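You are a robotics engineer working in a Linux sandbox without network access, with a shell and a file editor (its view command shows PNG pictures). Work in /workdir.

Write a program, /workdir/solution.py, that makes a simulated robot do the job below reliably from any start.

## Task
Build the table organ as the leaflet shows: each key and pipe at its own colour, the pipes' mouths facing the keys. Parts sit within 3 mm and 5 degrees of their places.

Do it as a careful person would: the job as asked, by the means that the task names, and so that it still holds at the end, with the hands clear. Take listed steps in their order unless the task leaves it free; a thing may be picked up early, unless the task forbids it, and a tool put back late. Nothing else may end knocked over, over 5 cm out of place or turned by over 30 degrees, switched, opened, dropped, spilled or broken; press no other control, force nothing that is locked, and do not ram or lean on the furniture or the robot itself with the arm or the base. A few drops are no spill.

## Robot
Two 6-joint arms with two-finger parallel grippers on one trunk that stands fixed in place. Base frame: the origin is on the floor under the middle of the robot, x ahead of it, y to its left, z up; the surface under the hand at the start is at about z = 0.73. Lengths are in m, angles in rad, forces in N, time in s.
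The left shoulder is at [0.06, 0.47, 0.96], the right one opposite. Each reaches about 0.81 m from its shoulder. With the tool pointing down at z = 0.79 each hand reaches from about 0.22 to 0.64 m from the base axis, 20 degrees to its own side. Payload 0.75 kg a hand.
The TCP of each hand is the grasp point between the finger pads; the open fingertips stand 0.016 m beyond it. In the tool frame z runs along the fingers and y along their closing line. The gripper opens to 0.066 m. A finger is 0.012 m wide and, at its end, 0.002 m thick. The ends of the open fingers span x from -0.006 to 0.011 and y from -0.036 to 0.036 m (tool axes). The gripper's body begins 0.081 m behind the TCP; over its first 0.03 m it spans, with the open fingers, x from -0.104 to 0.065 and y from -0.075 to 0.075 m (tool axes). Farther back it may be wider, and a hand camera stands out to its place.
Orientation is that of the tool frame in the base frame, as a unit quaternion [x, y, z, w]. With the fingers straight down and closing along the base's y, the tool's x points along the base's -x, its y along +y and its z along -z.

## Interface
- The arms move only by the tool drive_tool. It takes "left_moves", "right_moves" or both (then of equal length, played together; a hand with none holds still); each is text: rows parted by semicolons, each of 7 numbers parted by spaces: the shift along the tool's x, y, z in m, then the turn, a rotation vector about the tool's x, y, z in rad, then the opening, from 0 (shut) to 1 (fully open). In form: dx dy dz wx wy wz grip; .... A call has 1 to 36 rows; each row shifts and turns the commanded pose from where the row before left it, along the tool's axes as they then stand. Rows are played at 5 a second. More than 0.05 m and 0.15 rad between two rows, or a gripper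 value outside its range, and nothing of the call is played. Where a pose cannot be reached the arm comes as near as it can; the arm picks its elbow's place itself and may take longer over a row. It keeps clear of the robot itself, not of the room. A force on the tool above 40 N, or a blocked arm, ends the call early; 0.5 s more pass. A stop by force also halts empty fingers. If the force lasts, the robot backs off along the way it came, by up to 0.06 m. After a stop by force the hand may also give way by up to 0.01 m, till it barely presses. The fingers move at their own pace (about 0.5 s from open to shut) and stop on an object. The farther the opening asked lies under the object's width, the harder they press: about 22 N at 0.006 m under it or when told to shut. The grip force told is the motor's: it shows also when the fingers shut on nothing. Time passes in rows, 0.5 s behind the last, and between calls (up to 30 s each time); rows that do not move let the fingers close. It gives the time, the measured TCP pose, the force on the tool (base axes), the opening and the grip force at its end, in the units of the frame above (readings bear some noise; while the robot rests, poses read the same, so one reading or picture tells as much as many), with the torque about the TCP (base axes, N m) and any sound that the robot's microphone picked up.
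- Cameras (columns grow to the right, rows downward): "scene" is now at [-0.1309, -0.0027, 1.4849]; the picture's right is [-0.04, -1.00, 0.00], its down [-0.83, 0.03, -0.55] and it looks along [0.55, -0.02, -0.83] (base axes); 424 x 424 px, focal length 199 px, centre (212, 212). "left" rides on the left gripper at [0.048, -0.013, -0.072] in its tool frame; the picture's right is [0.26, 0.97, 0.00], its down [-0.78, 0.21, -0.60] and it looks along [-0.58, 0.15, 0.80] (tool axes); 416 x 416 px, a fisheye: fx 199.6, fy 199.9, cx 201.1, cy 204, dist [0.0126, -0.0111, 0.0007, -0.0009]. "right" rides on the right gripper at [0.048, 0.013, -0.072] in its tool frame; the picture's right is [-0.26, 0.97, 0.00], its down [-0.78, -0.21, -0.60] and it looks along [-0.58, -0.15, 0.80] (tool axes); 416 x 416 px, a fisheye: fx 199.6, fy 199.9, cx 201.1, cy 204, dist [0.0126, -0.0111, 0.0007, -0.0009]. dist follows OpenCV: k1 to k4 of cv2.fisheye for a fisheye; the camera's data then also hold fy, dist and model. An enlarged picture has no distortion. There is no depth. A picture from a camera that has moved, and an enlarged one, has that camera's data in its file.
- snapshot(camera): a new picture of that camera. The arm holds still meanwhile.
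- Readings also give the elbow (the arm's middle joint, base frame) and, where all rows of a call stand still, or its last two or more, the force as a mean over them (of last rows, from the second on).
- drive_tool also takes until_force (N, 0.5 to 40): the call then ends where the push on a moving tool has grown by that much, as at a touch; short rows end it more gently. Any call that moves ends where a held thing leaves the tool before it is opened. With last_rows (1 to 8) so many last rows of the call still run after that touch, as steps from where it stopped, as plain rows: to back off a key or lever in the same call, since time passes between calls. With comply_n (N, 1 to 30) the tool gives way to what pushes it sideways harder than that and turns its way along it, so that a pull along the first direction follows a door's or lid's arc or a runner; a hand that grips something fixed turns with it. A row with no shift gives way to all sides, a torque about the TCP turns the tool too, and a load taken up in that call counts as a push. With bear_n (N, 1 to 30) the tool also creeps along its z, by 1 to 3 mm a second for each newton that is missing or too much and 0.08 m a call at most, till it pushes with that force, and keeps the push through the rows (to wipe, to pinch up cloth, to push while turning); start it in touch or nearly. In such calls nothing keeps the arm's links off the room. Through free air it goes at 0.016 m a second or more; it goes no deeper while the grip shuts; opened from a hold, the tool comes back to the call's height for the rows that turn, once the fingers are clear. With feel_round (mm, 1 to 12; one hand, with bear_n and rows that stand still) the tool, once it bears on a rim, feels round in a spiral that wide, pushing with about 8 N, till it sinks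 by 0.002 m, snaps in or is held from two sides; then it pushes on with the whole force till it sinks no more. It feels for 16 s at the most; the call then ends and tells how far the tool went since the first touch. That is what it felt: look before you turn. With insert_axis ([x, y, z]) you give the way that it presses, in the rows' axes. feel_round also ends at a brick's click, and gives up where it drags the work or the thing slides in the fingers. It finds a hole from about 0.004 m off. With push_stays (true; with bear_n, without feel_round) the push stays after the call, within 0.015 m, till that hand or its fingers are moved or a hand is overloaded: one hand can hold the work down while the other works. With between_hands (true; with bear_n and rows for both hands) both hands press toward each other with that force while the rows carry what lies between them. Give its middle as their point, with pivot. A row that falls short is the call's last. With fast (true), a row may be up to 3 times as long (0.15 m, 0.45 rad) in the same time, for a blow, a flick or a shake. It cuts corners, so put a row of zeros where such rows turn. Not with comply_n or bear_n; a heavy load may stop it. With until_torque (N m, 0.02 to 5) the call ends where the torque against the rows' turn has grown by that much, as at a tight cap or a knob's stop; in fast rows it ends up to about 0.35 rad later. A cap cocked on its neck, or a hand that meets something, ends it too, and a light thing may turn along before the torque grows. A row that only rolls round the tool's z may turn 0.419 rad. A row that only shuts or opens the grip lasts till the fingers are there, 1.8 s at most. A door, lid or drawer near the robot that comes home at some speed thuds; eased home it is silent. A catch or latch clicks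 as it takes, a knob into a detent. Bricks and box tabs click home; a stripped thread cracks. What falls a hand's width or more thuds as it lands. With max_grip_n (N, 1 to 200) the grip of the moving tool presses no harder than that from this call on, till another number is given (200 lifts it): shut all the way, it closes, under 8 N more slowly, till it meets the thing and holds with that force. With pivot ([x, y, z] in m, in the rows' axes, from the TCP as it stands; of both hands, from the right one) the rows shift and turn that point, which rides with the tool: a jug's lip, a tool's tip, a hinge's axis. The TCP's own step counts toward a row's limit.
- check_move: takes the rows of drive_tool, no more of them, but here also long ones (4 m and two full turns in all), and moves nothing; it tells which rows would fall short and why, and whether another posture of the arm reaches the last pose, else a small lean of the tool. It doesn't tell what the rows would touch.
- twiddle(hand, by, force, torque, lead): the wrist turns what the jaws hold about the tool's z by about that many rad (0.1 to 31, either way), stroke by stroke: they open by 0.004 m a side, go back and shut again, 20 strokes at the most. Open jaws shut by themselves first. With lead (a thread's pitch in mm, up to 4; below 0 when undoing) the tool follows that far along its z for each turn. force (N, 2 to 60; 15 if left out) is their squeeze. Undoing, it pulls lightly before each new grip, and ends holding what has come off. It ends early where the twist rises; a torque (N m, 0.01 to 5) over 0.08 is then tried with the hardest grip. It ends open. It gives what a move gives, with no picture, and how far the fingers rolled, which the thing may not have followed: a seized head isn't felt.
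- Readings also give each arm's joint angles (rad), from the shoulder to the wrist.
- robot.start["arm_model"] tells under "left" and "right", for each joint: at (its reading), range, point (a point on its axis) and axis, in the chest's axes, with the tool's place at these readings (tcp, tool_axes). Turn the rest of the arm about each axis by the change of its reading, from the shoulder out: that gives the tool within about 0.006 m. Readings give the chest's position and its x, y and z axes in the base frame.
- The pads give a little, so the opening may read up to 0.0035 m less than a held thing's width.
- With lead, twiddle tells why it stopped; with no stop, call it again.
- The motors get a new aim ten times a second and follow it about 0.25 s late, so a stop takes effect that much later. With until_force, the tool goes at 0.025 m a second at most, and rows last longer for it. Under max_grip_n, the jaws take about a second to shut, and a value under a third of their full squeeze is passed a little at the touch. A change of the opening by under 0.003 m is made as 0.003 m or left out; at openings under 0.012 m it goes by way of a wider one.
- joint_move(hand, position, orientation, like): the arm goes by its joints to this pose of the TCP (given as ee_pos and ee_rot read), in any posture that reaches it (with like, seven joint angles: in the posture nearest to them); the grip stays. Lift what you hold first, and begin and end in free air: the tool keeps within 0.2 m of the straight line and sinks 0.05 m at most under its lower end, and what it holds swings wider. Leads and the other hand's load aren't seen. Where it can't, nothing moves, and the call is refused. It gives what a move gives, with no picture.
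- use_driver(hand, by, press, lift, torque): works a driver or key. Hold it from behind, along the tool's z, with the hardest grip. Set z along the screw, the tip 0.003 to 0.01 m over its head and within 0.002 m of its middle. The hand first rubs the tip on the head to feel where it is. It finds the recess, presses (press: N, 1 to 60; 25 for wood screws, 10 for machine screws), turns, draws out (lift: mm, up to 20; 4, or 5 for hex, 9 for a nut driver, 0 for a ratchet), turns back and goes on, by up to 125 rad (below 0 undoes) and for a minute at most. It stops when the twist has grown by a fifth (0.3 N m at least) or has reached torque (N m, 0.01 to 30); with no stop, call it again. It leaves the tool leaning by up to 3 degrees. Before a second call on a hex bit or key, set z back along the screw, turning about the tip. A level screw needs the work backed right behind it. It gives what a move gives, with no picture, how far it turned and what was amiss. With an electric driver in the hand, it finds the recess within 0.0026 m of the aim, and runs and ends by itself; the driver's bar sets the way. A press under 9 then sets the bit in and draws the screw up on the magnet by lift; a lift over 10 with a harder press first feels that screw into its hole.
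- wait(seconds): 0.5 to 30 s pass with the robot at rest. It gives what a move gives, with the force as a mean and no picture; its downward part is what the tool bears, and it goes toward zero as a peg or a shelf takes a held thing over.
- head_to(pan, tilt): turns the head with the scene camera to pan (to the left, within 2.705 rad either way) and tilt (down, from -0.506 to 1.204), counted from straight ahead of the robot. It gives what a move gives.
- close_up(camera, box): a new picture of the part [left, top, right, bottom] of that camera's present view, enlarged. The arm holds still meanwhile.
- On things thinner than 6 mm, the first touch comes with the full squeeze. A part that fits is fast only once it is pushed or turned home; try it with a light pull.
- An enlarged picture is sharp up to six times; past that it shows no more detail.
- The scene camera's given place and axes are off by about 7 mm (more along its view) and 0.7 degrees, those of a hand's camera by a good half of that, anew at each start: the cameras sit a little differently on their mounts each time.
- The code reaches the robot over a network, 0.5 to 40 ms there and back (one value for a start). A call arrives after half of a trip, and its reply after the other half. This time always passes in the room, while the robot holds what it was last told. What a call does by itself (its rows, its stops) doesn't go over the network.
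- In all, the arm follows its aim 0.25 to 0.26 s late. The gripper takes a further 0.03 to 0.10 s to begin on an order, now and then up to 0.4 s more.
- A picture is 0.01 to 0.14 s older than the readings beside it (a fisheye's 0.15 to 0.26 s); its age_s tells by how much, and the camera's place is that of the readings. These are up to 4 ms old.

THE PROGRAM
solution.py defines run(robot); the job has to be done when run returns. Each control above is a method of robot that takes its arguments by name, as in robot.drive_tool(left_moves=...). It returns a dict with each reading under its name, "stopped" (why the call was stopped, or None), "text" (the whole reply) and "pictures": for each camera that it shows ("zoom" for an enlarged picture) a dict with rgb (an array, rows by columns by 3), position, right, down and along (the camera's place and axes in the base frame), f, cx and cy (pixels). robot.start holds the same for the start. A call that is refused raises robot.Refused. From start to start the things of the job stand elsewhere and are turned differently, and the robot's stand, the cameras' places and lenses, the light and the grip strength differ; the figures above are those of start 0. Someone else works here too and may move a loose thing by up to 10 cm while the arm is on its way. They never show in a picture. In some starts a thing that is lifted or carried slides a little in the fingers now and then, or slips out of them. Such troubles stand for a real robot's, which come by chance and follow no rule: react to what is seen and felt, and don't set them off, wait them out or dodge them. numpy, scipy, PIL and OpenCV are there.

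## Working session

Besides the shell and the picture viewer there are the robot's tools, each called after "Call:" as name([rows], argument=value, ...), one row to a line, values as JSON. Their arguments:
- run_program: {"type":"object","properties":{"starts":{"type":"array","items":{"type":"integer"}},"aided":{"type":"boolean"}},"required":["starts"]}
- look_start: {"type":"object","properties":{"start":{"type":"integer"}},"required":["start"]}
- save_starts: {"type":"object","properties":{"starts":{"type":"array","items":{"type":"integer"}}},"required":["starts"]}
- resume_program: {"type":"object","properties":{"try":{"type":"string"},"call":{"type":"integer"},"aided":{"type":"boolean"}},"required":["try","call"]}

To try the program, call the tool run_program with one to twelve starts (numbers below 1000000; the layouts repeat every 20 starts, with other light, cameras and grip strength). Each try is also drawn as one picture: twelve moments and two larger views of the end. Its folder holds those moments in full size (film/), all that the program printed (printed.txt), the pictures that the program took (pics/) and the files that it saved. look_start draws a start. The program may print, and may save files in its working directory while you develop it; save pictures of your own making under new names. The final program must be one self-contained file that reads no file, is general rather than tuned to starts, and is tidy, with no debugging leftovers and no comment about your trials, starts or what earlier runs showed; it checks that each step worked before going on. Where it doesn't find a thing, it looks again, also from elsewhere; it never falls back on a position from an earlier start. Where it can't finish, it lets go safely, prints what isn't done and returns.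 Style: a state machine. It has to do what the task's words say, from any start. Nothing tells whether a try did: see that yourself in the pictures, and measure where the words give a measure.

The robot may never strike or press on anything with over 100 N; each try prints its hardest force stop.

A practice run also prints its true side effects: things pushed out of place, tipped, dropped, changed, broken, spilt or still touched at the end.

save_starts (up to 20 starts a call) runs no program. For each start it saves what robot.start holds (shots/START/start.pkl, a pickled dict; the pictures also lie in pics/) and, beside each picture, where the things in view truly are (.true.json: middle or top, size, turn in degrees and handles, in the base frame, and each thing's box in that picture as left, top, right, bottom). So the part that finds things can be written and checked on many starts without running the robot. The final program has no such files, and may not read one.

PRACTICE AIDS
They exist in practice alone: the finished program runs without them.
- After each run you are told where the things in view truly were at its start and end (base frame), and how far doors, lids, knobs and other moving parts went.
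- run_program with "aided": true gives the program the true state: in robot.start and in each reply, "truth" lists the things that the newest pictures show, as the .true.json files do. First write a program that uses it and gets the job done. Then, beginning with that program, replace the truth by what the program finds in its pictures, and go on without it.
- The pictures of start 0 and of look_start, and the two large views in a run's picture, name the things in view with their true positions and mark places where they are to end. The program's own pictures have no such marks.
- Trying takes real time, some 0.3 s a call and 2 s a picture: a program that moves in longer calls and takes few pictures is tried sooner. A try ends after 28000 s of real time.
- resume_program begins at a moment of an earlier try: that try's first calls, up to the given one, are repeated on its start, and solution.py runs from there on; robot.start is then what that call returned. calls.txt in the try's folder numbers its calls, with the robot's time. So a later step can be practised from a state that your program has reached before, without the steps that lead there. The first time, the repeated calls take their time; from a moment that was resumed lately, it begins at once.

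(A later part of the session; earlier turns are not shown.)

```bash
cd /workdir && cat parts/60_planning.py
```

```text
# ---------------------------------------------------------------- planning

STAND_OFFS = (0.05, 0.08)
HOVER = 0.022
PICK_GAPS = (0.016, 0.011, 0.007)
RELEASE_GAPS = (0.014, 0.009, 0.005)
SWAP_GAP = 0.014
SWAP_COST = 1.1
KEEP_BONUS = 0.5
PARKING = (0.25, 0.62, 1.12)
FREE_TABLE = ((0.27, -0.55), (0.72, 0.55))
EASY_ENOUGH = 2.2
PULLS = np.arange(0.02, 0.25, 0.02)
PULL_SPARE = 0.03
WALL_GAP = 0.007
CHEST_GYRATION = 0.15


def strain(q):
    """How awkward a posture is: a stretched elbow, a straight wrist, a joint near its limit."""
    tight = np.maximum(0, np.maximum(q - HIGHEST, LOWEST - q) + 0.2)
    return 5 * max(0, 0.95 - q[2]) ** 2 + 12 * max(0, 0.55 - abs(q[4])) ** 2 + 8 * (tight ** 2).sum()


def posture_for(side, poses, slack=0.0):
    """The least strained joint angles for a row of nearby poses, with their strain; or None."""
    best = None
    rows = [postures(side, poses[0])]
    if not any(allowed(q, slack * RESERVE) for q in rows[0]):
        return None
    rows += [postures(side, T) for T in poses[1:]]
    for qs in zip(*rows):
        if all(allowed(q, slack * RESERVE) and abs(q[4]) > 0.25 - 0.1 * slack and np.abs(q - qs[0]).max() < 0.8 + slack / 2 for q in qs):
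            cost = max(strain(q) for q in qs)
            if best is None or cost < best[0]:
                best = cost, qs
    return best


def backed(T, distance):
    return T @ shift(z=-distance)


class Hold:
    """An arm's grasp of a part that is at the pose T. Postures: at the part, backed off from it, and raised with it."""

    def __init__(self, arm, grasp, T, qs=(), gap=SWAP_GAP, stand_off=STAND_OFFS[0], cost=0.0):
        self.arm, self.grasp, self.T, self.qs = arm, grasp, T, qs
        self.gap, self.stand_off, self.cost = gap, stand_off, cost


def holds(arms, grasps, T, obstacles, gaps, lift, slack=0.0):
    """The ways in which the arms can hold a part at T, come and go, and raise it by lift. slack is the share of the margins given up."""
    found, keep = [], 1 - slack
    for grasp in grasps:
        tool = T @ grasp.T
        able = [arm for arm in arms if any(allowed(q, slack * RESERVE) for q in postures(arm.side, tool))]
        fingers = finger_points(grasp.width + gaps[0])
        stand_off = able and next((d for d in STAND_OFFS if obstacles.clearance(apply(backed(tool, d), fingers), 0.01) > 0.007 * keep), 0)
        if not stand_off:
            continue
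        leeways = [obstacles.clearance(apply(tool, finger_track(grasp.width + gap, stand_off)), min(gap / 2, 0.005)) for gap in gaps]
        widest = int(np.argmax(leeways))
        for arm in able if leeways[widest] > (0.4 - 2 * slack) * MM else ():
            best = posture_for(arm.side, [tool, backed(tool, stand_off), raised(tool, lift)], slack)
            room = best and min(arm_room(arm.side, q, HAND_POINTS, obstacles, 0.025) for q in best[1])
            if best and room > 0.006 * keep:
                tightness = (1 - room / 0.025) ** 2 + 2 * (1 - leeways[widest] / 0.005) ** 2 + 0.1 * widest + 10 * (stand_off - STAND_OFFS[0])
                found.append(Hold(arm, grasp, T, best[1], gaps[widest], stand_off, best[0] + tightness + grasp.cost / 2))
    return sorted(found, key=lambda h: h.cost)


def lift_for(part):
    return 0.055 if part.kind == "pipe" else 0.045


def trailed(T, handle, step):
    """The pose of the chest at T after a point of it has been drawn by step over the table."""
    for _ in range(8):
        lever = T[:3, :3] @ handle
        turn = np.cross(lever, step / 8)[2] / (lever @ lever + CHEST_GYRATION ** 2)
        T = shift(*step / 8) @ T @ flat(*handle, turn) @ shift(*-handle)
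    return T


class Planner:
    """Chooses grasps, hand-overs and paths."""

    def __init__(self, scene):
        self.scene = scene
        self.rng = np.random.default_rng(1)
        self.lenses = {side: View(scene.robot.start["pictures"][side], scene.white[side]) for side in SIDES}

    def still(self, *but):
        return self.scene.obstacles(*self.scene.arms, *but)

    def picks(self, part, *but, T=None):
        T = part.T if T is None else T
        grasps = part.grasps + (part.spare if tilt_of(T) > 30 * DEG else [])
        return holds(self.scene.arms, grasps, T, self.still(part, *but), PICK_GAPS, lift_for(part))

    def lying_in(self, room, *but):
        """The loose parts that reach into some boxes."""
        return [p for p in self.scene.loose()[1:-1] if p not in but and p.T is not None and room.clearance(apply(p.T, p.surface)) < 0.015]

    def blocker(self, part):
        """A loose part that keeps the hands from this one, or None."""
        if self.picks(part):
            return None
        return next((other for other in self.lying_in(part.boxes().grown(0.04), part) if self.picks(part, other)), None)

    def places(self, part, arms, grasps, slack=0.0):
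        found = [hold for home in part.homes for hold in
                 holds(arms, grasps, self.scene.chest.T @ home, self.still(part), RELEASE_GAPS, part.depth + HOVER, slack)]
        for hold in found:
            hold.cost += np.log1p((self.blur(part, hold) / MM) ** 2)
        return sorted(found, key=lambda h: h.cost)

    def blur(self, part, hold):
        """How badly the hand's camera can tell where the held part's feet are on the chest."""
        side, chest = hold.arm.side, self.scene.chest
        tool = inv(CAMERA_MOUNTS[side])
        held = tool @ inv(hold.grasp.T)
        base = held @ inv(raised(hold.T, part.depth)) @ chest.T
        fingers = finger_boxes(hold.grasp.width).moved(tool)
        cov = 0
        for shape, T, prior, cover in ((part.shape, held, carried(IN_HAND, inv(hold.grasp.T)), fingers),
                                       (self.scene.shape_of(chest), base, carried(HAND_ERROR, base), fingers + part.shape.boxes.moved(held))):
            line = Outline(self.lenses[side], shape, T, cover, spacing=9.0)
            J = edge_jacobian(self.lenses[side], line, T) * np.sqrt(line.weight * (line.inner != line.outer))[:, None]
            cov += carried(np.linalg.inv(J.T @ J + np.linalg.inv(prior)), inv(T) @ held)
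        return max(np.sqrt(np.trace(carried(cov, shift(*foot))[:2, :2])) for foot in part.feet)

    def swap(self, part, giver, given, taker, taken):
        """Where two arms can hold a part at once with these grasps: the giver's and the taker's Hold, or None."""
        relative = inv(given.T) @ taken.T
        closed = HAND_BODY.grown(0.012) + finger_boxes(given.width + SWAP_GAP)
        points = np.vstack([finger_points(taken.width + SWAP_GAP), HAND_POINTS])
        room = min(closed.clearance(apply(T, points), 0.03) for T in (relative, backed(relative, 0.03), shift(z=0.03) @ relative))
        if room < 0.014:
            return None
        middle = (given.T[:3, 3] + taken.T[:3, 3]) / 2
        inward = [np.array([0.3, 0.8 * SIDES[arm.side], -0.5]) for arm in (giver, taker)]
        facing = Rotation.align_vectors(inward, [given.T[:3, 2], taken.T[:3, 2]])[0]
        obstacles, found = self.still(part), []
        for _ in range(60):
            R = (Rotation.from_rotvec(self.rng.normal(0, (0.3, 0.7, 0.3))) * facing).as_matrix()
            T = pose(R, self.rng.uniform((0.32, -0.12, 0.93), (0.45, 0.12, 1.12)) - R @ middle)
            both = [posture_for(arm.side, [T @ g.T, backed(T @ g.T, 0.06)]) for arm, g in ((giver, given), (taker, taken))]
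            if None not in both:
                found.append((both[0][0] + both[1][0] + 3 * (apply(T, middle)[2] - 0.93), T, both[0][1], both[1][1]))
        for cost, T, mine, theirs in sorted(found, key=lambda f: f[0])[:12]:
            limbs = arm_boxes(giver.side, mine[0], given.width).only(slice(-2, None)) + HAND_BODY.grown(-0.005).moved(T @ given.T)
            if (obstacles.clearance(apply(T, part.surface)) > 0.035
                    and all(arm_room(giver.side, q, HAND_POINTS, obstacles, 0.04) > 0.035 for q in mine)
                    and all(arm_room(taker.side, q, HAND_POINTS, obstacles + limbs, 0.04) > 0.035 for q in theirs)):
                cost += 1 - room / 0.03 + taken.cost / 2
                return Hold(giver, given, T, mine, cost=cost), Hold(taker, taken, T, theirs)
        return None

    def swap_toward(self, part, starts, ends):
        """The cheapest pair of a start and an end on different arms with a hand-over between them."""
        pairs = sorted(((a.cost + b.cost, a, b) for a in starts for b in ends if a.arm is not b.arm), key=lambda p: p[0])
        best = None
        for cost, a, b in pairs[:1500]:
            if best and cost > best[0] - 0.5:
                break
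            meeting = self.swap(part, a.arm, a.grasp, b.arm, b.grasp)
            if meeting and (best is None or cost + meeting[0].cost < best[0]):
                best = cost + meeting[0].cost, a, meeting
        return best

    def best_start(self, part, picks, places):
        """The square pick from which a part gets to one of the places most easily, with a hand-over or without; or None."""
        square = [pick for pick in picks if not pick.grasp.leans]
        direct = [(a.cost + b.cost, a) for a in square for b in places if a.arm is b.arm and a.grasp is b.grasp]
        best = min(direct, key=lambda d: d[0], default=(np.inf, None))
        if square and places and best[0] > square[0].cost + places[0].cost + SWAP_COST:
            swap = self.swap_toward(part, square, places)
            if swap and swap[0] + SWAP_COST < best[0]:
                best = swap
        return best[1]

    def first_hold(self, part):
        """How to pick a part up. A leaning grasp is the last resort."""
        picks, places = self.picks(part), self.places(part, self.scene.arms, part.square)
        if not picks or not places:
            raise Trouble(f"no hand can reach {'the place of ' if picks else ''}the {part.name}")
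        easiest = next((pick for pick in picks if not pick.grasp.leans), None)
        if not easiest or easiest.cost > picks[0].cost + 2 * SWAP_COST:
            return picks[0]
        return self.best_start(part, picks, places) or easiest

    def next_holds(self, arm):
        """For a held part: its Hold at its place, or the two Holds of a hand-over (perhaps the first of two), or none."""
        part, taker = arm.part, self.scene.other(arm)
        now = Hold(arm, Grasp(arm.grasp, arm.width, arm.planned.cost), part.T)
        options = [(hold.cost - KEEP_BONUS, [hold]) for hold in self.places(part, [arm], [now.grasp], slack=0.5)[:1]]

        def worth(least):
            return all(cost > least for cost, _ in options)

        if worth(SWAP_COST):
            swap = self.swap_toward(part, [now], self.places(part, [taker], part.square))
            options += [(swap[0] + SWAP_COST, swap[2])] if swap else []
        ends = self.places(part, [arm], part.square)[:6] if worth(2 * SWAP_COST + 1) else []
        for grasp in sorted(part.square, key=lambda g: g.cost) if ends else ():
            meeting = self.swap(part, arm, now.grasp, taker, grasp)
            end = meeting and next((end for end in ends if self.swap(part, taker, grasp, arm, end.grasp)), None)
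            if end:
                options.append((end.cost + 2 * SWAP_COST + 1, meeting))
                break
        return min(options, key=lambda option: option[0], default=(0, []))[1]

    def free_spots(self, arm, part, grasp, keep_clear):
        """Holds that set a part down between level fingers, as near to a way of resting as the grasp allows."""
        obstacles = self.still(part) + keep_clear
        others = obstacles.only(slice(1, None))
        ways = [(part.falls, lean) for lean in (0, 25, 50)] if part.kind == "pipe" else [(part.rests, 0), (part.falls, 0)]
        for rests, lean in ways:
            found = []
            for _ in range(8000):
                if len(found) == 40:
                    break
                yaw, spin = self.rng.uniform(-np.pi, np.pi, 2)
                R = Rz(yaw) @ Rx(lean * DEG) @ Rz(spin) @ rests[self.rng.integers(len(rests))].T[:3, :3]
                T = pose(R, (*self.rng.uniform(*FREE_TABLE), TABLE - (part.surface @ R[2]).min()))
                points = apply(T, part.surface)
                on_table = (points[:, :2] > FREE_TABLE[0]).all() and (points[:, :2] < FREE_TABLE[1]).all()
                if on_table and abs(R[2] @ grasp.T[:3, 1]) < 0.3 and others.clearance(points) > 0.015:
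                    found += holds([arm], [grasp], T, obstacles, PICK_GAPS[:1], lift_for(part))
            if found:
                return sorted(found, key=lambda h: h.cost + apart(h.T, part.T)[0] - 30 * others.clearance(apply(h.T, part.surface)))
        return []

    def resting_place(self, arm, keep_clear):
        """A Hold that sets the held part down, if possible so that it can be taken to its place from there."""
        part = arm.part
        spots = self.free_spots(arm, part, Grasp(arm.grasp, arm.width), keep_clear)
        if not spots:
            raise Trouble(f"there is no room to put the {part.name} down")
        places = self.places(part, self.scene.arms, part.square)
        hopeful = (spot for spot in spots[:20] if places and self.best_start(part, self.picks(part, T=spot.T), places))
        return next(hopeful, spots[0])

    def aside_hold(self, part, keep_clear):
        """How to pick a part up so that it can be set down elsewhere."""
        picks = self.picks(part)
        options = [(pick.cost + spot.cost + 10 * tilt_of(spot.T), pick)
                   for arm in self.scene.arms for pick in [p for p in picks if p.arm is arm][:3]
                   for spot in self.free_spots(arm, part, pick.grasp.square, keep_clear)[:1]]
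        if not options:
            raise Trouble(f"the {part.name} can't be moved out of the way")
        return min(options, key=lambda option: option[0])[1]

    def within_reach(self, chest_T):
        """Whether every part that is still to come can be set into its place when the chest is at chest_T."""
        scene = self.scene
        built = self.still(scene.chest, *scene.parts) + scene.chest.shape.boxes.moved(chest_T)
        jobs = []
        for k, part in enumerate(scene.parts):
            waiting = (later.boxes() for later in scene.parts[k + 1:] if later.kind == "pipe" and later.seat is None)
            jobs += [(part, sum(waiting, built))] * (part.seat is None)
            built += part.shape.boxes.moved(chest_T @ part.homes[0])
        return all(any(hold.cost < EASY_ENOUGH for home in part.homes for grasp in part.square
                       for hold in holds(scene.arms, [grasp], chest_T @ home, around, RELEASE_GAPS, part.depth + HOVER))
                   for part, around in sorted(jobs, key=lambda job: -(chest_T @ job[0].homes[0])[0, 3]))

    def wall_holds(self, arms, grasps, T):
        sunk = self.scene.chest.shape.boxes.moved(raised(T, -0.012))
        return holds(arms, grasps, T, self.still(*self.scene.loose()[:-1]) + sunk, (WALL_GAP,), 0.0)

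    def pull(self):
        """The chest's Holds at both ends of the shortest pull that brings all places within reach, or else nearest; or None."""
        scene, chest = self.scene, self.scene.chest
        fixed, rim = self.still(chest, *scene.parts), chest.surface[np.abs(chest.surface[:, 2] + 0.02) < 0.015]
        starts, best = self.wall_holds(scene.arms, wall_grasps(), chest.T), None
        for distance in PULLS:
            options = []
            for start, swing in product(starts, (0, -20, 20)):
                handle, line = apply(start.grasp.T, FINGERTIP), Rz(swing * DEG) @ -X
                goal = trailed(chest.T, handle, (distance + PULL_SPARE) * line)
                points = apply(goal, rim)
                if points[:, 0].min() > DECK_SHADOW and fixed.clearance(points) > 0.012:
                    options += [(start.cost + end.cost + abs(swing) / 40, start, end, trailed(chest.T, handle, distance * line))
                                for end in self.wall_holds([start.arm], [start.grasp], goal) if np.abs(end.qs[0] - start.qs[0]).max() < 1.3]
            for cost, start, end, T in sorted(options, key=lambda option: option[0])[:12]:
                if self.within_reach(T):
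                    return start, end
                farthest = apply(T, rim)[:, 0].max() + 0.02 * cost + 0.1 * distance
                if best is None or farthest < best[0]:
                    best = farthest, start, end
        return best and best[1:]

    def route(self, arm, goal, widening=0.12):
        """Joint angles by which an arm and its load get to goal with a berth that widens away from both ends."""
        obstacles, points, start = self.scene.obstacles(arm, arm.part), arm.points(), arm.q
        ends = [(q, arm_room(arm.side, q, points, obstacles, 0.04)) for q in (start, goal)]

        def length(path):
            return (np.abs(np.diff(path, axis=0)) @ SWEEP).sum()

        def free(a, b):
            for t in self.rng.permutation(np.linspace(0, 1, int(length([a, b]) / 0.025) + 3)):
                q = a + t * (b - a)
                needed = min(0.03, *(min(room, 0.6 * room) + widening * length([q, end]) - 1e-4 for end, room in ends))
                if arm_room(arm.side, q, points, obstacles, 0.035) < needed:
                    return False
            return True

        def exits(q):
            T = tool_at(arm.side, q)
            vias = [v for P in (raised(T, 0.05), backed(T, 0.07), raised(backed(T, 0.05), 0.08), shift(-0.04, 0, 0.17) @ T)
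                    for v in postures(arm.side, P) if allowed(v, RESERVE) and np.abs(v - q).max() < 1.2 and abs(v[4]) > STRAIGHT_WRIST]
            return [[]] + [[v] for v in vias if free(q, v)]

        if ends[1][1] < -0.004:
            raise Trouble(f"something is where the {arm.side} arm is to go")
        if free(start, goal):
            return [goal]
        outs, ins = [[start] + e for e in exits(start)], [e + [goal] for e in exits(goal)]
        for a, b in sorted(((a, b) for a in outs for b in ins), key=lambda p: length(p[0] + p[1])):
            if free(a[-1], b[0]):
                return a[1:] + b
        for attempt in range(150):
            via = start + self.rng.uniform(0.1, 0.9, 6) * (goal - start) + self.rng.normal(0, 0.15 + attempt / 200, 6)
            via = partway(start, np.clip(via - (0, 0.3, 0, 0, 0, 0), LOWEST, HIGHEST), 1)
            a = next((a for a in outs[::-1] if free(a[-1], via)), None)
            b = a and next((b for b in ins[::-1] if free(via, b[0])), None)
            if b:
                return a[1:] + [via] + b
        if widening > 0.05:
            return self.route(arm, goal, 0.03)
        raise Trouble(f"the {arm.side} arm finds no free way")

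    def viewpoint(self, arm, target, tilt, distance, roll=0, swing=0):
        """A free posture from which a hand's camera sees a point beside the fingers, or None."""
        heading = np.arctan2(*(target - shoulder_of(arm.side))[1::-1]) + swing * DEG
        obstacles = self.scene.obstacles(arm)
        for more_tilt, farther in ((0, 0), (12, 0), (0, 0.05), (12, 0.05), (24, 0.05), (12, 0.11), (24, 0.11), (36, 0.11)):
            R = Rz(heading) @ Ry(-(tilt + more_tilt) * DEG) @ DOWN @ Rz(roll * DEG)
            eye = target - (distance + farther) * R @ (-0.3, 0, 0.95)
            best = posture_for(arm.side, [pose(R, eye - R @ arm.mount[:3, 3])])
            if best and arm_room(arm.side, best[1][0], arm.points(), obstacles, 0.05) > 0.045:
                return best[1][0]
        return None

    def calibration_postures(self, arm):
        """Postures from which a hand's camera sees much of the chest, each unlike the ones before it."""
        chest, view, found = self.scene.chest, copy(self.lenses[arm.side]), []
        for x, tilt, roll, swing in product((-0.09, 0, 0.09), (10, 35), (0, 75, 150, -80), (-30, 0, 30)):
            q = self.viewpoint(arm, apply(chest.T, x * X), tilt, 0.19, roll, swing)
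            if q is not None:
                view.T = tool_at(arm.side, q) @ arm.mount
                found.append((q, self.scene.showing(view, chest) * np.exp(-2 * strain(q))))
        chosen = []
        while found and len(chosen) < 8:
            novelty = [min((np.linalg.norm((q - c) * (2, 2, 2, 1, 1.5, 0.35)) for c in chosen), default=1) for q, _ in found]
            chosen.append(found.pop(np.argmax(np.multiply(novelty, [worth for _, worth in found])))[0])
        return chosen
```

```bash
cd /workdir && cat parts/70_skills.py parts/80_job.py
```

```text
# ---------------------------------------------------------------- skills

CALIBRATION_VIEWS = 4
ALIGNED = {"key": 0.8 * MM, "bridge": 0.6 * MM, "pipe": 0.9 * MM}
MOST_STEPS = 10
EMPTY_GRIP = 0.006
CAUGHT = {"key": 0.004, "bridge": 0.004, "pipe": 0.008}
SEATED = {"key": spread((0.6, 0.6, 0.3), (0.2, 0.3, 1.2)), "bridge": spread((0.5, 0.5, 0.3), (0.2, 0.05, 0.15)),
          "pipe": spread(0.4, (0.7, 0.7, 4))}
STUCK = {"key": spread((3, 3, 6), (8, 3, 6)), "bridge": spread((3, 3, 6), (0.2, 1.5, 1)), "pipe": spread((2, 2, 12), (2, 2, 15))}
MOST_OFF, MOST_TURNED = 2.5 * MM, 4 * DEG


def in_place(part, D):
    """Whether a part at D in the chest's frame is in its place."""
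    home, points = part.home_near(D), np.vstack([part.feet, part.surface.mean(0)])
    return np.linalg.norm(apply(D, points) - apply(home, points), axis=1).max() < MOST_OFF and apart(home, D)[1] < MOST_TURNED


class Worker:
    """What the robot can do, each step checked by its cameras and readings."""

    def __init__(self, robot):
        self.robot = robot
        self.scene = Scene(robot)
        self.planner = Planner(self.scene)
        self.trying = None

    def shun(self):
        """Makes the grasp that was being tried less attractive, so that in time another one is chosen."""
        if self.trying:
            self.trying.cost += 1.5
        self.trying = None

    def travel(self, arm, goal):
        arm.follow(self.planner.route(arm, goal))

    def park(self, arm):
        goal = posture_for(arm.side, [pose(DOWN, np.array(PARKING) * (1, -SIDES[arm.side], 1))])[1][0]
        if np.abs(arm.q - goal).max() > 0.15:
            self.travel(arm, goal)

    def calibrate(self):
        """Finds the hand cameras' mounts, the joints' offsets and the head camera's error from views of the chest."""
        scene, chest, sights = self.scene, self.scene.chest, []
        _, before = scene.sight_chest()
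        for arm in scene.arms:
            pictures = [self.robot.start["pictures"][arm.side]]
            for q in self.planner.calibration_postures(arm):
                if sum(sight[0] is arm for sight in sights) == CALIBRATION_VIEWS:
                    break
                self.travel(arm, q)
                view = scene.hand_view(arm)
                view.cov = spread(9, 2.8)
                pictures.append(view.picture)
                fit = scene.measure(view, chest, ON_TABLE, least=0.65)
                if fit:
                    sights.append((arm, arm.read, inv(view.T) @ fit.T, fit.cov))
                    scene.fit_offsets(sights)
            scene.fit_mount(arm, pictures)
            self.park(arm)
        view, fit = scene.sight_chest()
        if apart(before.T, fit.T)[0] > 0.004 or any(sum(s[0] is arm for s in sights) < 2 for arm in scene.arms):
            raise Trouble("the chest has moved or wasn't seen well enough")
        scene.fit_offsets(sights, (view.read, inv(view.T) @ fit.T, fit.cov))

    def look_around(self):
        """Searches with the hands' cameras for what the head's hasn't found."""
        scene = self.scene
        spots = [(x, y, TABLE) for x in (0.33, 0.56) for y in (-0.4, -0.13, 0.13, 0.4)]
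        if scene.stand.T is not None and any(p.T is None and p.kind == "pipe" for p in scene.parts):
            spots = [apply(scene.stand.T, (x, 0, 0.1)) for x in (0, -0.06, 0.06)] + spots
        for spot in np.array(spots):
            arm = min(scene.arms, key=lambda a: np.linalg.norm(spot - shoulder_of(a.side)))
            q = self.planner.viewpoint(arm, spot, 40 if spot[2] > TABLE else 15, 0.25)
            if q is not None and scene.missing():
                self.park(scene.other(arm))
                self.travel(arm, q)
                scene.search(scene.hand_view(arm))

    def close_on(self, hold, part, cov):
        """From the stand-off, steers the fingers round a thing by sight and grips it. Gives the tool's pose on it."""
        arm, scene, grasp = hold.arm, self.scene, hold.grasp.T
        way = None
        for distance in (0.016, 0.0, 0.0, 0.0):
            view = scene.hand_view(arm)
            grasp = inv(scene.identify(view, part, cov)) @ grasp
            fit = scene.measure(view, part, cov)
            if not fit:
                raise Trouble(f"the {part.name} isn't where it was")
            scene.put(part, fit.T)
            goal = part.T @ grasp
            off = inv(arm.T) @ goal
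            if way is not None and np.abs(apply(off, FINGERTIP) - FINGERTIP).max() < 1.6 * MM:
                break
            if np.abs(off[:2, 3]).max() > 0.03 or apart(arm.T, goal)[1] > 15 * DEG:
                raise Trouble(f"the {part.name} has moved")
            way = arm.way_along(goal, goal[:3, 2]) if way is None else way
            arm.approach(backed(goal, distance), goal[:3, 2], way)
        before = inv(part.T) @ arm.T
        arm.grip(0)
        if not -4 * MM < arm.width - hold.grasp.width < 3.5 * MM:
            arm.grip(hold.grasp.width + hold.gap)
            raise Trouble(f"the fingers missed the {part.name}")
        return before

    def take(self, hold, part, cov):
        hold.arm.grasp = self.close_on(hold, part, cov)
        hold.arm.part, hold.arm.planned = part, hold.grasp

    def check_hold(self, arm, view=None):
        """Measures how the part sits in the hand."""
        scene, part, view = self.scene, arm.part, view or self.scene.hand_view(arm)
        if arm.width < EMPTY_GRIP:
            raise Trouble(f"the {part.name} has left the hand")
        arm.grasp = part.squared(arm.grasp)
        part.T, best = arm.T @ inv(arm.grasp), None
        scene.identify(view, part, carried(IN_HAND, inv(arm.grasp)), in_hand=True)
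        for cov in (IN_HAND, SLIPPED):
            fit = scene.measure(view, part, carried(cov, inv(arm.grasp)), in_hand=True)
            best = fit if fit and (not best or fit.score > 1.15 * best.score) else best
            if best and best.share > 0.85:
                break
        if not best:
            raise Trouble(f"the {part.name} isn't in the hand as it should be")
        part.T, arm.grasp = best.T, inv(best.T) @ arm.T
        return best

    def reach_for(self, hold):
        arm, self.trying = hold.arm, hold.grasp
        self.park(self.scene.other(arm))
        self.travel(arm, hold.qs[1])
        arm.grip(hold.grasp.width + hold.gap)

    def pick(self, hold, part):
        arm, part.handled = hold.arm, True
        self.reach_for(hold)
        self.take(hold, part, upright(ON_TABLE, part.T))
        arm.glide(raised(arm.T, lift_for(part)), pace=0.007)
        self.check_hold(arm)

    def let_go(self, hold):
        arm = hold.arm
        arm.part = None
        arm.grip(arm.width + hold.gap)
        arm.glide(backed(arm.T, hold.stand_off), pace=0.01)

    def pull_chest(self, start, end):
        """Slides the chest over the table."""
        arm, chest = start.arm, self.scene.chest
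        self.reach_for(start)
        grasp = self.close_on(start, chest, ON_TABLE)
        arm.glide(end.T @ inv(start.T) @ arm.T, pace=0.004)
        self.scene.put(chest, levelled(arm.T @ inv(grasp), TABLE + CHEST_HEIGHT * MM))
        self.let_go(end)

    def hand_over(self, giving, taking):
        giver, taker, part, self.trying = giving.arm, taking.arm, giving.arm.part, taking.grasp
        self.travel(giver, giving.qs[0])
        self.check_hold(giver)
        taker.grip(taking.grasp.width + taking.gap)
        self.travel(taker, taker.solve(backed(part.T @ taking.grasp.T, taking.stand_off), taking.qs[1]))
        self.take(taking, part, spread(3, 2))
        self.let_go(giving)
        self.check_hold(taker)
        self.park(giver)

    def sight_over_chest(self, arm):
        """The held part's pose in the chest's frame, from the hand's camera and the head's."""
        scene, part, chest = self.scene, arm.part, self.scene.chest
        above, far = scene.sight_chest(apply(part.T, part.surface))
        scene.put(chest, levelled(far.T, TABLE + CHEST_HEIGHT * MM))
        scene.identify(above, part, HAND_ERROR)
        view = scene.hand_view(arm)
        held, near = self.check_hold(arm, view), scene.measure(view, chest, JUST_SEEN)
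        D = inv(near.T if near else chest.T) @ held.T
        cov = held.cov + FIT_FLOOR + (carried(near.cov, D) if near else carried(HAND_ERROR, inv(view.T) @ held.T))
        unseen = np.linalg.inv(held.info + np.linalg.inv(carried(SLIPPED, inv(arm.grasp))))
        second = scene.measure(above, part, 2 * cov + unseen + spread(0.7, 0.2), far.T @ D, in_hand=True)
        if second and second.surprise < 30:
            info = widened(second.info, carried(far.cov, D) + FIT_FLOOR)
            xi = np.linalg.solve(np.linalg.inv(cov) + info, info @ to_twist(inv(far.T @ D) @ second.T))
            D, part.T = D @ from_twist(xi), part.T @ from_twist(held.cov @ np.linalg.solve(cov, xi))
            arm.grasp = inv(part.T) @ arm.T
        return D

    def place(self, hold):
        """Lines the held part up over its place, sets it in and lets go."""
        arm, part, chest, self.trying = hold.arm, hold.arm.part, self.scene.chest, hold.arm.planned
        home = inv(chest.T) @ hold.T

        def tool_for(D, height):
            return part.T @ inv(D) @ raised(home, height) @ arm.grasp

        self.park(self.scene.other(arm))
        self.travel(arm, hold.qs[2])
        way = arm.way_along(raised(hold.T @ arm.grasp, part.depth), -Z)
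        for step in range(MOST_STEPS):
            D = self.sight_over_chest(arm)
            if apart(home, D)[1] > 25 * DEG:
                raise Trouble(f"the {part.name} is held the wrong way round")
            miss = apply(D, part.feet) - apply(home, part.feet)
            aligned = np.abs(miss[:, :2]).max() < ALIGNED[part.kind] * (1 + step / MOST_STEPS)
            if step and aligned and miss[:, 2].max() < part.depth + 0.008:
                break
            arm.approach(tool_for(D, part.depth + (0.005 if step else 0.009)), -Z, way)
        else:
            raise Trouble(f"the {part.name} can't be lined up")
        arm.glide(tool_for(D, -0.002), pace=0.003, way=way)
        D = self.sight_over_chest(arm)
        if (apply(D, part.feet) - apply(home, part.feet))[:, 2].max() > CAUGHT[part.kind]:
            raise Trouble(f"the {part.name} doesn't go in")
        self.let_go(hold)
        part.T = chest.T @ D

    def set_down(self, arm, keep_clear):
        """Puts the held part on a free spot of the table."""
        part = arm.part
        self.park(self.scene.other(arm))
        hold = self.planner.resting_place(arm, keep_clear)
        self.travel(arm, hold.qs[2])
        arm.step(hold.qs[2])
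        arm.glide(raised(hold.T, -0.002) @ arm.grasp, pace=0.005)
        self.let_go(hold)
        part.T = hold.T

    def let_down(self, arm):
        """Lowers the held part onto whatever is under it and lets go."""
        obstacles, points, drop = self.scene.obstacles(arm, arm.part), arm.points(), 0.0
        while obstacles.clearance(apply(raised(arm.T, -drop), points)) > 0.003 and arm.nearby(raised(arm.T, -drop - 0.003), arm.q):
            drop += 0.003
        arm.glide(raised(arm.T, -drop), pace=0.005)
        arm.part = None
        self.withdraw(arm)

    def withdraw(self, arm):
        """Takes a hand clear of whatever it is near: straight up with a load, else straight back."""
        if self.scene.obstacles(arm, arm.part).clearance(apply(arm.T, arm.points())) > 0.025:
            return
        if not arm.part:
            arm.grip(max(arm.opening, arm.width + RELEASE_GAPS[-1]))
        goals = [raised(arm.T, share * (arm.part.depth + 0.012)) if arm.part else backed(arm.T, share * 0.04) for share in (1, 0.6, 0.3)]
        for goal in [goal for goal in goals if arm.nearby(goal, arm.q)][:1]:
            arm.glide(goal, pace=0.005)

    def near_view(self, part):
        """A picture of a part from the nearer hand's camera."""
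        target = apply(part.T, part.surface).mean(0)
        for arm in sorted(self.scene.arms, key=lambda a: np.linalg.norm(target - shoulder_of(a.side))):
            q = self.planner.viewpoint(arm, target, 25, 0.2)
            if q is not None:
                self.park(self.scene.other(arm))
                self.travel(arm, q)
                return self.scene.hand_view(arm)
        raise Trouble(f"no hand's camera gets to the {part.name}")

    def find_on_chest(self, view, part):
        """The pose in the chest's frame of a part that was set into its place, if the view shows it there or stuck near it."""
        scene = self.scene
        base = scene.measure(view, scene.chest, ON_TABLE)
        if not base:
            return None
        scene.identify(view, part, ON_TABLE)
        home = part.home_near(inv(scene.chest.T) @ part.T)
        if apart(scene.chest.T @ home, part.T)[1] > 45 * DEG:
            return inv(scene.chest.T) @ part.T
        seated, stuck = (scene.measure(view, part, cov[part.kind] + carried(base.cov, home), base.T @ home, 0.6, in_hand=True)
                         for cov in (SEATED, STUCK))
        fit = seated if seated and (not stuck or stuck.score < 1.25 * seated.score) else stuck
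        return inv(base.T) @ fit.T if fit else None
# ---------------------------------------------------------------- the job

MOST_SETBACKS = 8
MOST_PULLS = 4
MOST_STATES = 1000
LEAFLET_STEPS = (4, 8, 9, 10, 14, 18)


class Job:
    """The state machine. Each state does one step and returns the next state, or None at the end."""

    def __init__(self, robot):
        self.robot, self.worker = robot, Worker(robot)
        self.scene, self.planner = self.worker.scene, self.worker.planner
        self.part = self.placer = None
        self.lane, self.sought, self.inspected, self.pulls = Boxes(), set(), 0, 0
        self.setbacks = {part: 0 for part in self.scene.parts + [None]}

    @property
    def arm(self):
        """The arm that holds a part, or None."""
        return next((arm for arm in self.scene.arms if arm.part), None)

    def run(self):
        state = self.begin
        for _ in range(MOST_STATES):
            try:
                state = state()
            except (Trouble, self.robot.Refused, ValueError) as trouble:
                self.count(trouble)
                state = self.regain if isinstance(trouble, Astray) else self.recover
            if state is None or self.setbacks[None] >= MOST_SETBACKS:
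                break
        self.leave()

    def count(self, trouble):
        """Books a setback on the part at hand, or on the whole job once that part has been given up."""
        print(f"Setback: {trouble}.")
        if self.setbacks[self.part] > MOST_SETBACKS:
            self.part = None
        self.setbacks[self.part] += 1
        self.worker.shun()

    def open(self, thing):
        """Whether a thing hasn't been given up."""
        return self.setbacks.get(thing, 0) < MOST_SETBACKS

    def begin(self):
        self.scene.aim_head()
        return self.survey

    def survey(self):
        """Finds everything with the head's camera, the hands out of its way."""
        scene = self.scene
        for arm in scene.arms:
            self.worker.park(arm)
        view = scene.overview()
        scene.check(view)
        scene.search(view)
        if scene.chest.T is None:
            self.worker.look_around()
        if scene.chest.T is None:
            raise Trouble("the chest isn't to be seen")
        scene.mark_clutter(view)
        if not scene.calibrated:
            return self.calibrate
        if self.arm:
            return self.carry
        return self.look_around if any(thing is self.part or thing not in self.sought for thing in scene.missing()) else self.arrange

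    def calibrate(self):
        self.worker.calibrate()
        for thing in self.scene.loose()[1:]:
            thing.T = None
        return self.survey

    def look_around(self):
        self.sought = set(self.scene.missing())
        self.worker.look_around()
        return self.arrange

    def arrange(self):
        """Pulls the chest nearer if a place on it is out of reach, after laying aside what is in its way."""
        chest, self.lane = self.scene.chest, Boxes()
        slots_free = not any(part.kind == "bridge" for part in self.scene.riders(chest))
        pull = slots_free and self.pulls < MOST_PULLS and not self.planner.within_reach(chest.T) and self.planner.pull()
        if not pull or self.setbacks[None] > MOST_SETBACKS / 2:
            return self.choose
        self.part = None
        self.lane = sum((chest.shape.boxes.moved(between(pull[0].T, pull[1].T, t)) for t in (0.3, 0.6, 1.0)), Boxes())
        for blocker in self.planner.lying_in(self.lane):
            return self.clear_away(blocker)
        self.pulls += 1
        self.worker.pull_chest(*pull)
        return self.survey

    def clear_away(self, blocker):
        self.worker.pick(self.planner.aside_hold(blocker, self.lane), blocker)
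        return self.lay_aside

    def choose(self):
        """Takes up the next part in the leaflet's order. Each finished step of the leaflet is inspected first."""
        parts, self.worker.trying = self.scene.parts, None
        self.part = next((p for p in parts if p.seat is None and self.open(p)), None)
        step = np.searchsorted(LEAFLET_STEPS, parts.index(self.part) if self.part else len(parts), side="right")
        if step > self.inspected:
            return self.inspect
        self.inspected = step
        if self.part and self.part.T is None:
            raise Trouble(f"the {self.part.name} isn't to be seen")
        return self.part and self.fetch

    def fetch(self):
        scene = self.scene
        known = len(scene.missing())
        scene.check(scene.overview())
        if len(scene.missing()) > known:
            return self.survey
        blocker = self.planner.blocker(self.part)
        if blocker:
            self.lane = self.part.boxes().grown(0.04)
            return self.clear_away(blocker)
        self.worker.pick(self.planner.first_hold(self.part), self.part)
        return self.carry

    def carry(self):
        """Sets the held part in its place, or passes it to the hand that can."""
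        arm = self.arm
        if arm.part is not self.part or not self.open(self.part) or arm.planned.leans:
            return self.lay_aside
        plan = self.planner.next_holds(arm)
        if not plan:
            self.count(f"the {self.part.name} can't be taken to its place as it is held")
            return self.lay_aside
        if len(plan) == 2:
            self.worker.hand_over(*plan)
            return self.carry
        self.placer = arm
        self.worker.place(plan[0])
        return self.verify

    def verify(self):
        """Checks that the part that was let go sits in its place."""
        scene, part, arm = self.scene, self.part, self.placer
        D = self.worker.find_on_chest(scene.hand_view(arm), part)
        if D is None or not in_place(part, D) or part.unsure:
            self.worker.park(arm)
            D = self.worker.find_on_chest(scene.head_view(apply(scene.chest.T, ORGAN)), part)
        self.record(part, D)
        return self.choose

    def record(self, part, D):
        part.T = None if D is None else self.scene.chest.T @ D
        part.seat = D if D is not None and in_place(part, D) else None
        if part.seat is None:
            raise Trouble(f"the {part.name} doesn't sit right")

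    def recover(self):
        """After a setback: goes on with what is still in a hand, else looks at the table anew."""
        self.regain()
        return self.carry if self.arm else self.survey

    def regain(self):
        """Takes the hands clear, and looks at the table anew."""
        for arm in sorted(self.scene.arms, key=lambda a: a.part is not None):
            arm.settle()
            if arm.part and arm.width < EMPTY_GRIP:
                arm.part.T = arm.part = None
            self.worker.withdraw(arm)
        return self.survey

    def lay_aside(self):
        """Puts down a part that is in the way, is held askew or won't go into its place."""
        self.worker.set_down(self.arm, self.lane)
        return self.survey

    def inspect(self):
        """Looks the organ over with the hands clear. A part that has come out of its place is taken up again."""
        scene, worker = self.scene, self.worker
        for arm in scene.arms:
            worker.park(arm)
        view = scene.head_view(apply(scene.chest.T, ORGAN))
        seated = [part for part in scene.parts if part.seat is not None]
        free = [part for part in seated if self.open(part) and not any(other.locks(part) for other in seated)]
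        doubtful = [part for part in free if scene.in_sight(view, part)
                    and ((D := worker.find_on_chest(view, part)) is None or not in_place(part, D))]
        for self.part in doubtful:
            self.record(self.part, worker.find_on_chest(worker.near_view(self.part), self.part))
        self.inspected += 1
        return self.choose

    def leave(self):
        """Frees the hands as gently as may be, takes them clear and tells what isn't done."""
        for arm in self.scene.arms:
            try:
                if arm.part:
                    self.worker.let_down(arm)
                self.worker.park(arm)
            except (Trouble, self.robot.Refused) as trouble:
                print(f"Setback: {trouble}.")
        undone = [part.name for part in self.scene.parts if part.seat is None]
        print("Not in place: " + ", ".join(undone) + "." if undone else "The organ is built.")


def run(robot):
    Job(robot).run()
```

```bash
cd /workdir && cat dev/debug.py dev/todo.py; cat v.sh; cat show.py; cat t19.py; nproc; free -g | head -2
```

```text
# ======== development only
import pickle, time, traceback, os
np.set_printoptions(suppress=True,linewidth=220,precision=2)
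DBG={'n':0,'moves':[],'truth':{},'fits':[],'calls':0,'t':0,'pic':0}
def _tw(t):
    n=t['name']; w=n.split(); T=flat(*t['centre'],t['yaw']*DEG)
    if 'chest' in n: return 'chest',T@shift(z=.027),t['tilt']
    if 'rail' in n: return 'key rail',T@shift(z=-.0185),t['tilt']
    if 'rack' in n: return 'pipe rack',T@shift(z=-.02),t['tilt']
    if w[-1]=='key': return w[0]+' key',T@shift(z=-.008),t['tilt']
    if w[-1]=='pipe' and w[0] in COLOURS: return w[0]+' pipe',T@shift(0,.0015,-PIPE_HEIGHTS[COLOURS.index(w[0])]/2e3),t['tilt']
    return n,T,t['tilt']
class Spy:
    def __init__(s,r): s.r=r; s.start=r.start; s.Refused=r.Refused
    def __getattr__(s,n):
        def f(**k):
            DBG['calls']+=1
            try: r=getattr(s.r,n)(**k)
            except s.Refused as e: print('  REFUSED',DBG['calls'],n,str(e)[:200]); DBG['calls']-=1; raise
            DBG['t']=r.get('t',DBG['t']); DBG['reply']=r
            if r.get('pictures'): DBG['pic']=DBG['calls']
            if r.get('stopped'): print('  STOPPED',DBG['calls'],n,r['stopped'])
            if n in('joint_move','drive_tool') and any(w in r['text'].lower() for w in('thud','short','click','heard')): print('  TEXT',DBG['calls'],r['text'][:260].replace('\n',' '))
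            if 'truth' in r: DBG['truth']={a:(b,c) for a,b,c in map(_tw,r['truth'])}
            return r
        return f
def _wrap(cls,name,after):
    old=getattr(cls,name)
    def new(*a,**k):
        r=old(*a,**k); after(r,*a,**k); return r
    setattr(cls,name,new)
_old_note=Arm.note
def _note(s,reply):
    b=s.read; r=_old_note(s,reply); DBG['moves'].append((s.side,s.command.copy(),b,s.read.copy(),s.part is not None,DBG['calls'],reply[s.side+'_contact_force'])); return r
Arm.note=_note
_old_locate=locate
def locate(view,shape,T,cov,cover,tries=2):
    f=_old_locate(view,shape,T,cov,cover,tries); DBG['last']=(T,cov,cover,f.T.copy(),f.share,f.found); return f
def _measured(r,scene,view,thing,*a,**k):
    T,cov,cover,Tf,share,found=DBG['last']
    DBG['fits'].append(dict(pic=DBG['pic'],name=thing.name,T0=T,cov=cov,cover=(cover.T.astype('f4'),cover.half.astype('f4')),T=Tf,share=share,found=found,cam=view.T,ok=r is not None,truth=DBG['truth'].get(thing.name),white=scene.white))
    if r is None and DBG.get('loud') and found>=20 and share>.3: print('   nofit',DBG['pic'],thing.name,'%.2f'%share,found)
_wrap(Scene,'measure',_measured)
def _sighted(D,w,arm):
    p=arm.part; home=min(p.homes,key=lambda H:apart(H,D)[1]); m=(apply(D,p.feet)-apply(home,p.feet))*1e3; F=DBG['fits'][-4:]; tr=''
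    if p.name in DBG['truth'] and 'chest' in DBG['truth']: tr='true %s'%((inv(DBG['truth']['chest'][0])@DBG['truth'][p.name][0]@inv(home))[:3,3]*0+(apply(inv(DBG['truth']['chest'][0])@DBG['truth'][p.name][0],p.feet.mean(0))-apply(home,p.feet.mean(0)))*1e3).round(0)
    print('   %d'%DBG['pic'],m[0].round(1),m[1].round(1),'rot',(to_twist(inv(home)@D)[3:]/DEG).round(1),' '.join('%.2f'%f['share'] for f in F),tr)
_wrap(Worker,'sight_over_chest',_sighted)
def _desc(h): 
    g=h.grasp.T; return '%s tip%s z%s x%s q%s gap%.0f cost%.2f'%(h.arm.side,(apply(g,FINGERTIP)*1e3).round(0),g[:3,2].round(1),g[:3,0].round(1),h.qs[0].round(1),h.gap*1e3,h.cost)
_wrap(Planner,'first_hold',lambda h,s,p:print('[%d %.0fs] %s:'%(DBG['calls'],DBG['t'],p.name),_desc(h)))
_wrap(Planner,'next_holds',lambda hs,s,a:print('  next [%d]'%DBG['calls'],' | '.join(_desc(h) for h in hs)))
_wrap(Planner,'pull',lambda r,s:r and print('pull [%d]'%DBG['calls'],_desc(r[0]),(r[1].T-r[0].T)[:2,3]*1e3))
_wrap(Planner,'aside_hold',lambda h,s,p,k:print('aside [%d]'%DBG['calls'],p.name,_desc(h)))
_wrap(Worker,'set_down',lambda r,w,a,k:print('  set down [%d]'%DBG['calls'],a.T[:3,3]*1e3))
_wrap(Worker,'close_on',lambda r,w,h,p,*a:print('  closed [%d] w%.1f'%(DBG['calls'],h.arm.width*1e3),'off',(to_twist(inv(h.grasp.T)@r)/np.r_[[MM]*3,[DEG]*3]).round(1)))
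_wrap(Worker,'calibrate',lambda r,w:print('calibrated [%d]'%DBG['calls'],[(a.offset*1e3).round(0) for a in w.scene.arms],[(to_twist(inv(CAMERA_MOUNTS[a.side])@a.mount)*1e3).round(1) for a in w.scene.arms],(to_twist(w.scene.head_error)*1e3).round(1),w.scene.chest.T[:2,3]*1e3,round(yaw_of(w.scene.chest.T)/DEG,1)))
def _verified(r,job):
    p=job.part; H=p.home_near(p.seat); print('  SEATED [%d]'%DBG['calls'],p.name,(to_twist(inv(H)@p.seat)/np.r_[[MM]*3,[DEG]*3]).round(1),'%.2f'%DBG['fits'][-1]['share'])
def _found(D,w,view,p):
    F=DBG['fits'][-2:]
    print('   onchest %d'%DBG['pic'],p.name,None if D is None else (to_twist(inv(p.home_near(D))@D)/np.r_[[MM]*3,[DEG]*3]).round(1),' '.join('%.2f/%d'%(f['share'],f['found']) for f in F),'' if D is not None and in_place(p,D) else 'BAD')
_wrap(Worker,'find_on_chest',_found)
_wrap(Job,'survey',lambda r,j:print('survey [%d] missing'%DBG['calls'],[t.name for t in j.scene.missing()],'chest',j.scene.chest.T[:2,3]*1e3,'%.1f'%(yaw_of(j.scene.chest.T)/DEG)))
_wrap(Job,'look_around',lambda r,j:print('looked [%d] missing'%DBG['calls'],[t.name for t in j.scene.missing()]))
def _skip(r,j,robot):
    for i,p in enumerate(j.scene.parts):
        if i not in TODO: j.setbacks[p]=MOST_SETBACKS
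_wrap(Job,'__init__',_skip)
_wrap(Job,'count',lambda r,j,t:isinstance(t,(Trouble,str)) or traceback.print_exc(file=__import__('sys').stdout))
_wrap(Scene,'identify',lambda r,sc,v,t,*a,**k:np.allclose(r,np.eye(4)) or print('  TWIN',DBG['pic'],t.name,(to_twist(r)[3:]/DEG).round(0),['%.2f/%d'%(f['share'],f['found']) for f in DBG['fits'][-4:]]))
_wrap(Scene,'discover',lambda r,sc,v,t,f:t.handled and print('  found',DBG['pic'],t.name,(t.T[:3,3]*1e3).round(0),(Rotation.from_matrix(t.T[:3,:3]).as_euler('ZXY')/DEG).round(0),'%.2f'%f.share))
TODO=range(18); MOST_SETBACKS=5
QUIET=True
_old_run=run
def run(robot):
    import sys,io
    t=time.time(); out=sys.stdout; DBG['loud']=1; sys.stdout=open('full.txt','w',buffering=1)
    try: _old_run(Spy(robot))
    except Exception: traceback.print_exc(file=__import__('sys').stdout)
    pickle.dump({k:DBG[k] for k in('moves','fits')},open('log.pkl','wb')); print('real %.0fs cpu %.0fs'%(time.time()-t,time.process_time()))
    sys.stdout.close(); sys.stdout=out; txt=open('full.txt').read().splitlines()
    print('\n'.join([l[:150] for l in txt[:-3] if l.startswith(('Setback','Traceback'))][:12]+[l[:200] for l in txt[-3:]]))
TODO=range(18)
#!/bin/bash
# v.sh RUN_startS-or-RUN: compact log
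d=$(ls -d /workdir/runs/$(printf %03d $1)_start${2:-*} | head -1)
cat $d/full.txt | sed -e 's/\[ */[/g; s/ *\]/]/g; s/\. / /g; s/\.\]/]/g; s/  */ /g; s/-0 /0 /g; s/-0\]/0]/g' | cut -c1-${W:-170}
exec(open('lib.py').read())
import os
_a=sys.argv[1].split('.'); run=sorted(glob.glob('runs/%03d_start%s'%(int(_a[0]),_a[1] if len(_a)>1 else '*')))[0]; L=pickle.load(open(run+'/log.pkl','rb'))
TH={t.name:t for t in make_parts()+[make_chest()]}
_pc=[int(l.split()[0]) for l in open(run+'/calls.txt') if l.split()[-1] in('snapshot','close_up')]
_pf=[f for f in sorted(glob.glob(run+'/pics/*.png'),key=lambda f:int(os.path.basename(f).split('_')[0])) if not os.path.basename(f).startswith('000')]
assert len(_pc)==len(_pf),(len(_pc),len(_pf))
def picfile(n): return _pf[_pc.index(n)]
def viewof(n):
    f=picfile(n); cam=os.path.basename(f)[:-4].split('_')[1]; cam='scene' if cam=='zoom' else cam
    return View(loadpic(f),L['fits'][0]['white'][cam])
if __name__=='__main__':
    ims=[];names=[]
    for n in map(int,sys.argv[2].split(',')):
        v=viewof(n); F=[f for f in L['fits'] if f['pic']==n]; s=832/v.image.shape[0]
        ims.append(overlay(v,[(TH[f['name']].shape,f['T'],Boxes(*f['cover'])) for f in F],s)); names.append('%d '%n+' '.join('%s %.2f'%(f['name'][:7],f['share']) for f in F))
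    c=int(sys.argv[3]) if len(sys.argv)>3 else min(3,len(ims))
    save('tmp/show.png',grid(ims,c,min(832,1500//c),names))
# search smoke test: t19.py RUN.START overviewPic [handpics]
import sys
exec(open('show.py').read().split("if __name__")[0])
class FR: pass
R=FR(); R.start=pickle.load(open('shots/%d/start.pkl'%(int(sys.argv[1].split('.')[1])%20),'rb')); sc=Scene(R); sc.white=L['fits'][0]['white']; sc.calibrated=True
for a in sc.arms: a.read=posture_for(a.side,[pose(DOWN,np.array(PARKING)*(1,-SIDES[a.side],1))])[1][0]
n=int(sys.argv[2]); tiles=[loadpic(picfile(n-2+k)) for k in range(3)]; cams={f['pic']:f['cam'] for f in L['fits']}
v=sc.from_head({**tiles[0],'rgb':np.hstack([t['rgb'] for t in tiles])}); v.T=cams[n]
t=time.time(); sc.search(v); print([x.name for x in sc.missing()],'%.1fs'%(time.time()-t))
for n in map(int,sys.argv[3:]):
    v=viewof(n); v.T=cams.get(n,v.T); v.cov=HAND_ERROR; t=time.time(); sc.search(v); print(n,[x.name for x in sc.missing()],'%.1fs'%(time.time()-t))
for x in sc.loose():
    if x.T is not None: print(x.name,(x.T[:3,3]*1e3).round(0),round(yaw_of(x.T)/DEG),end='; ')
2
               total        used        free      shared  buff/cache   available
Mem:               3           0           3           0           0           3
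```

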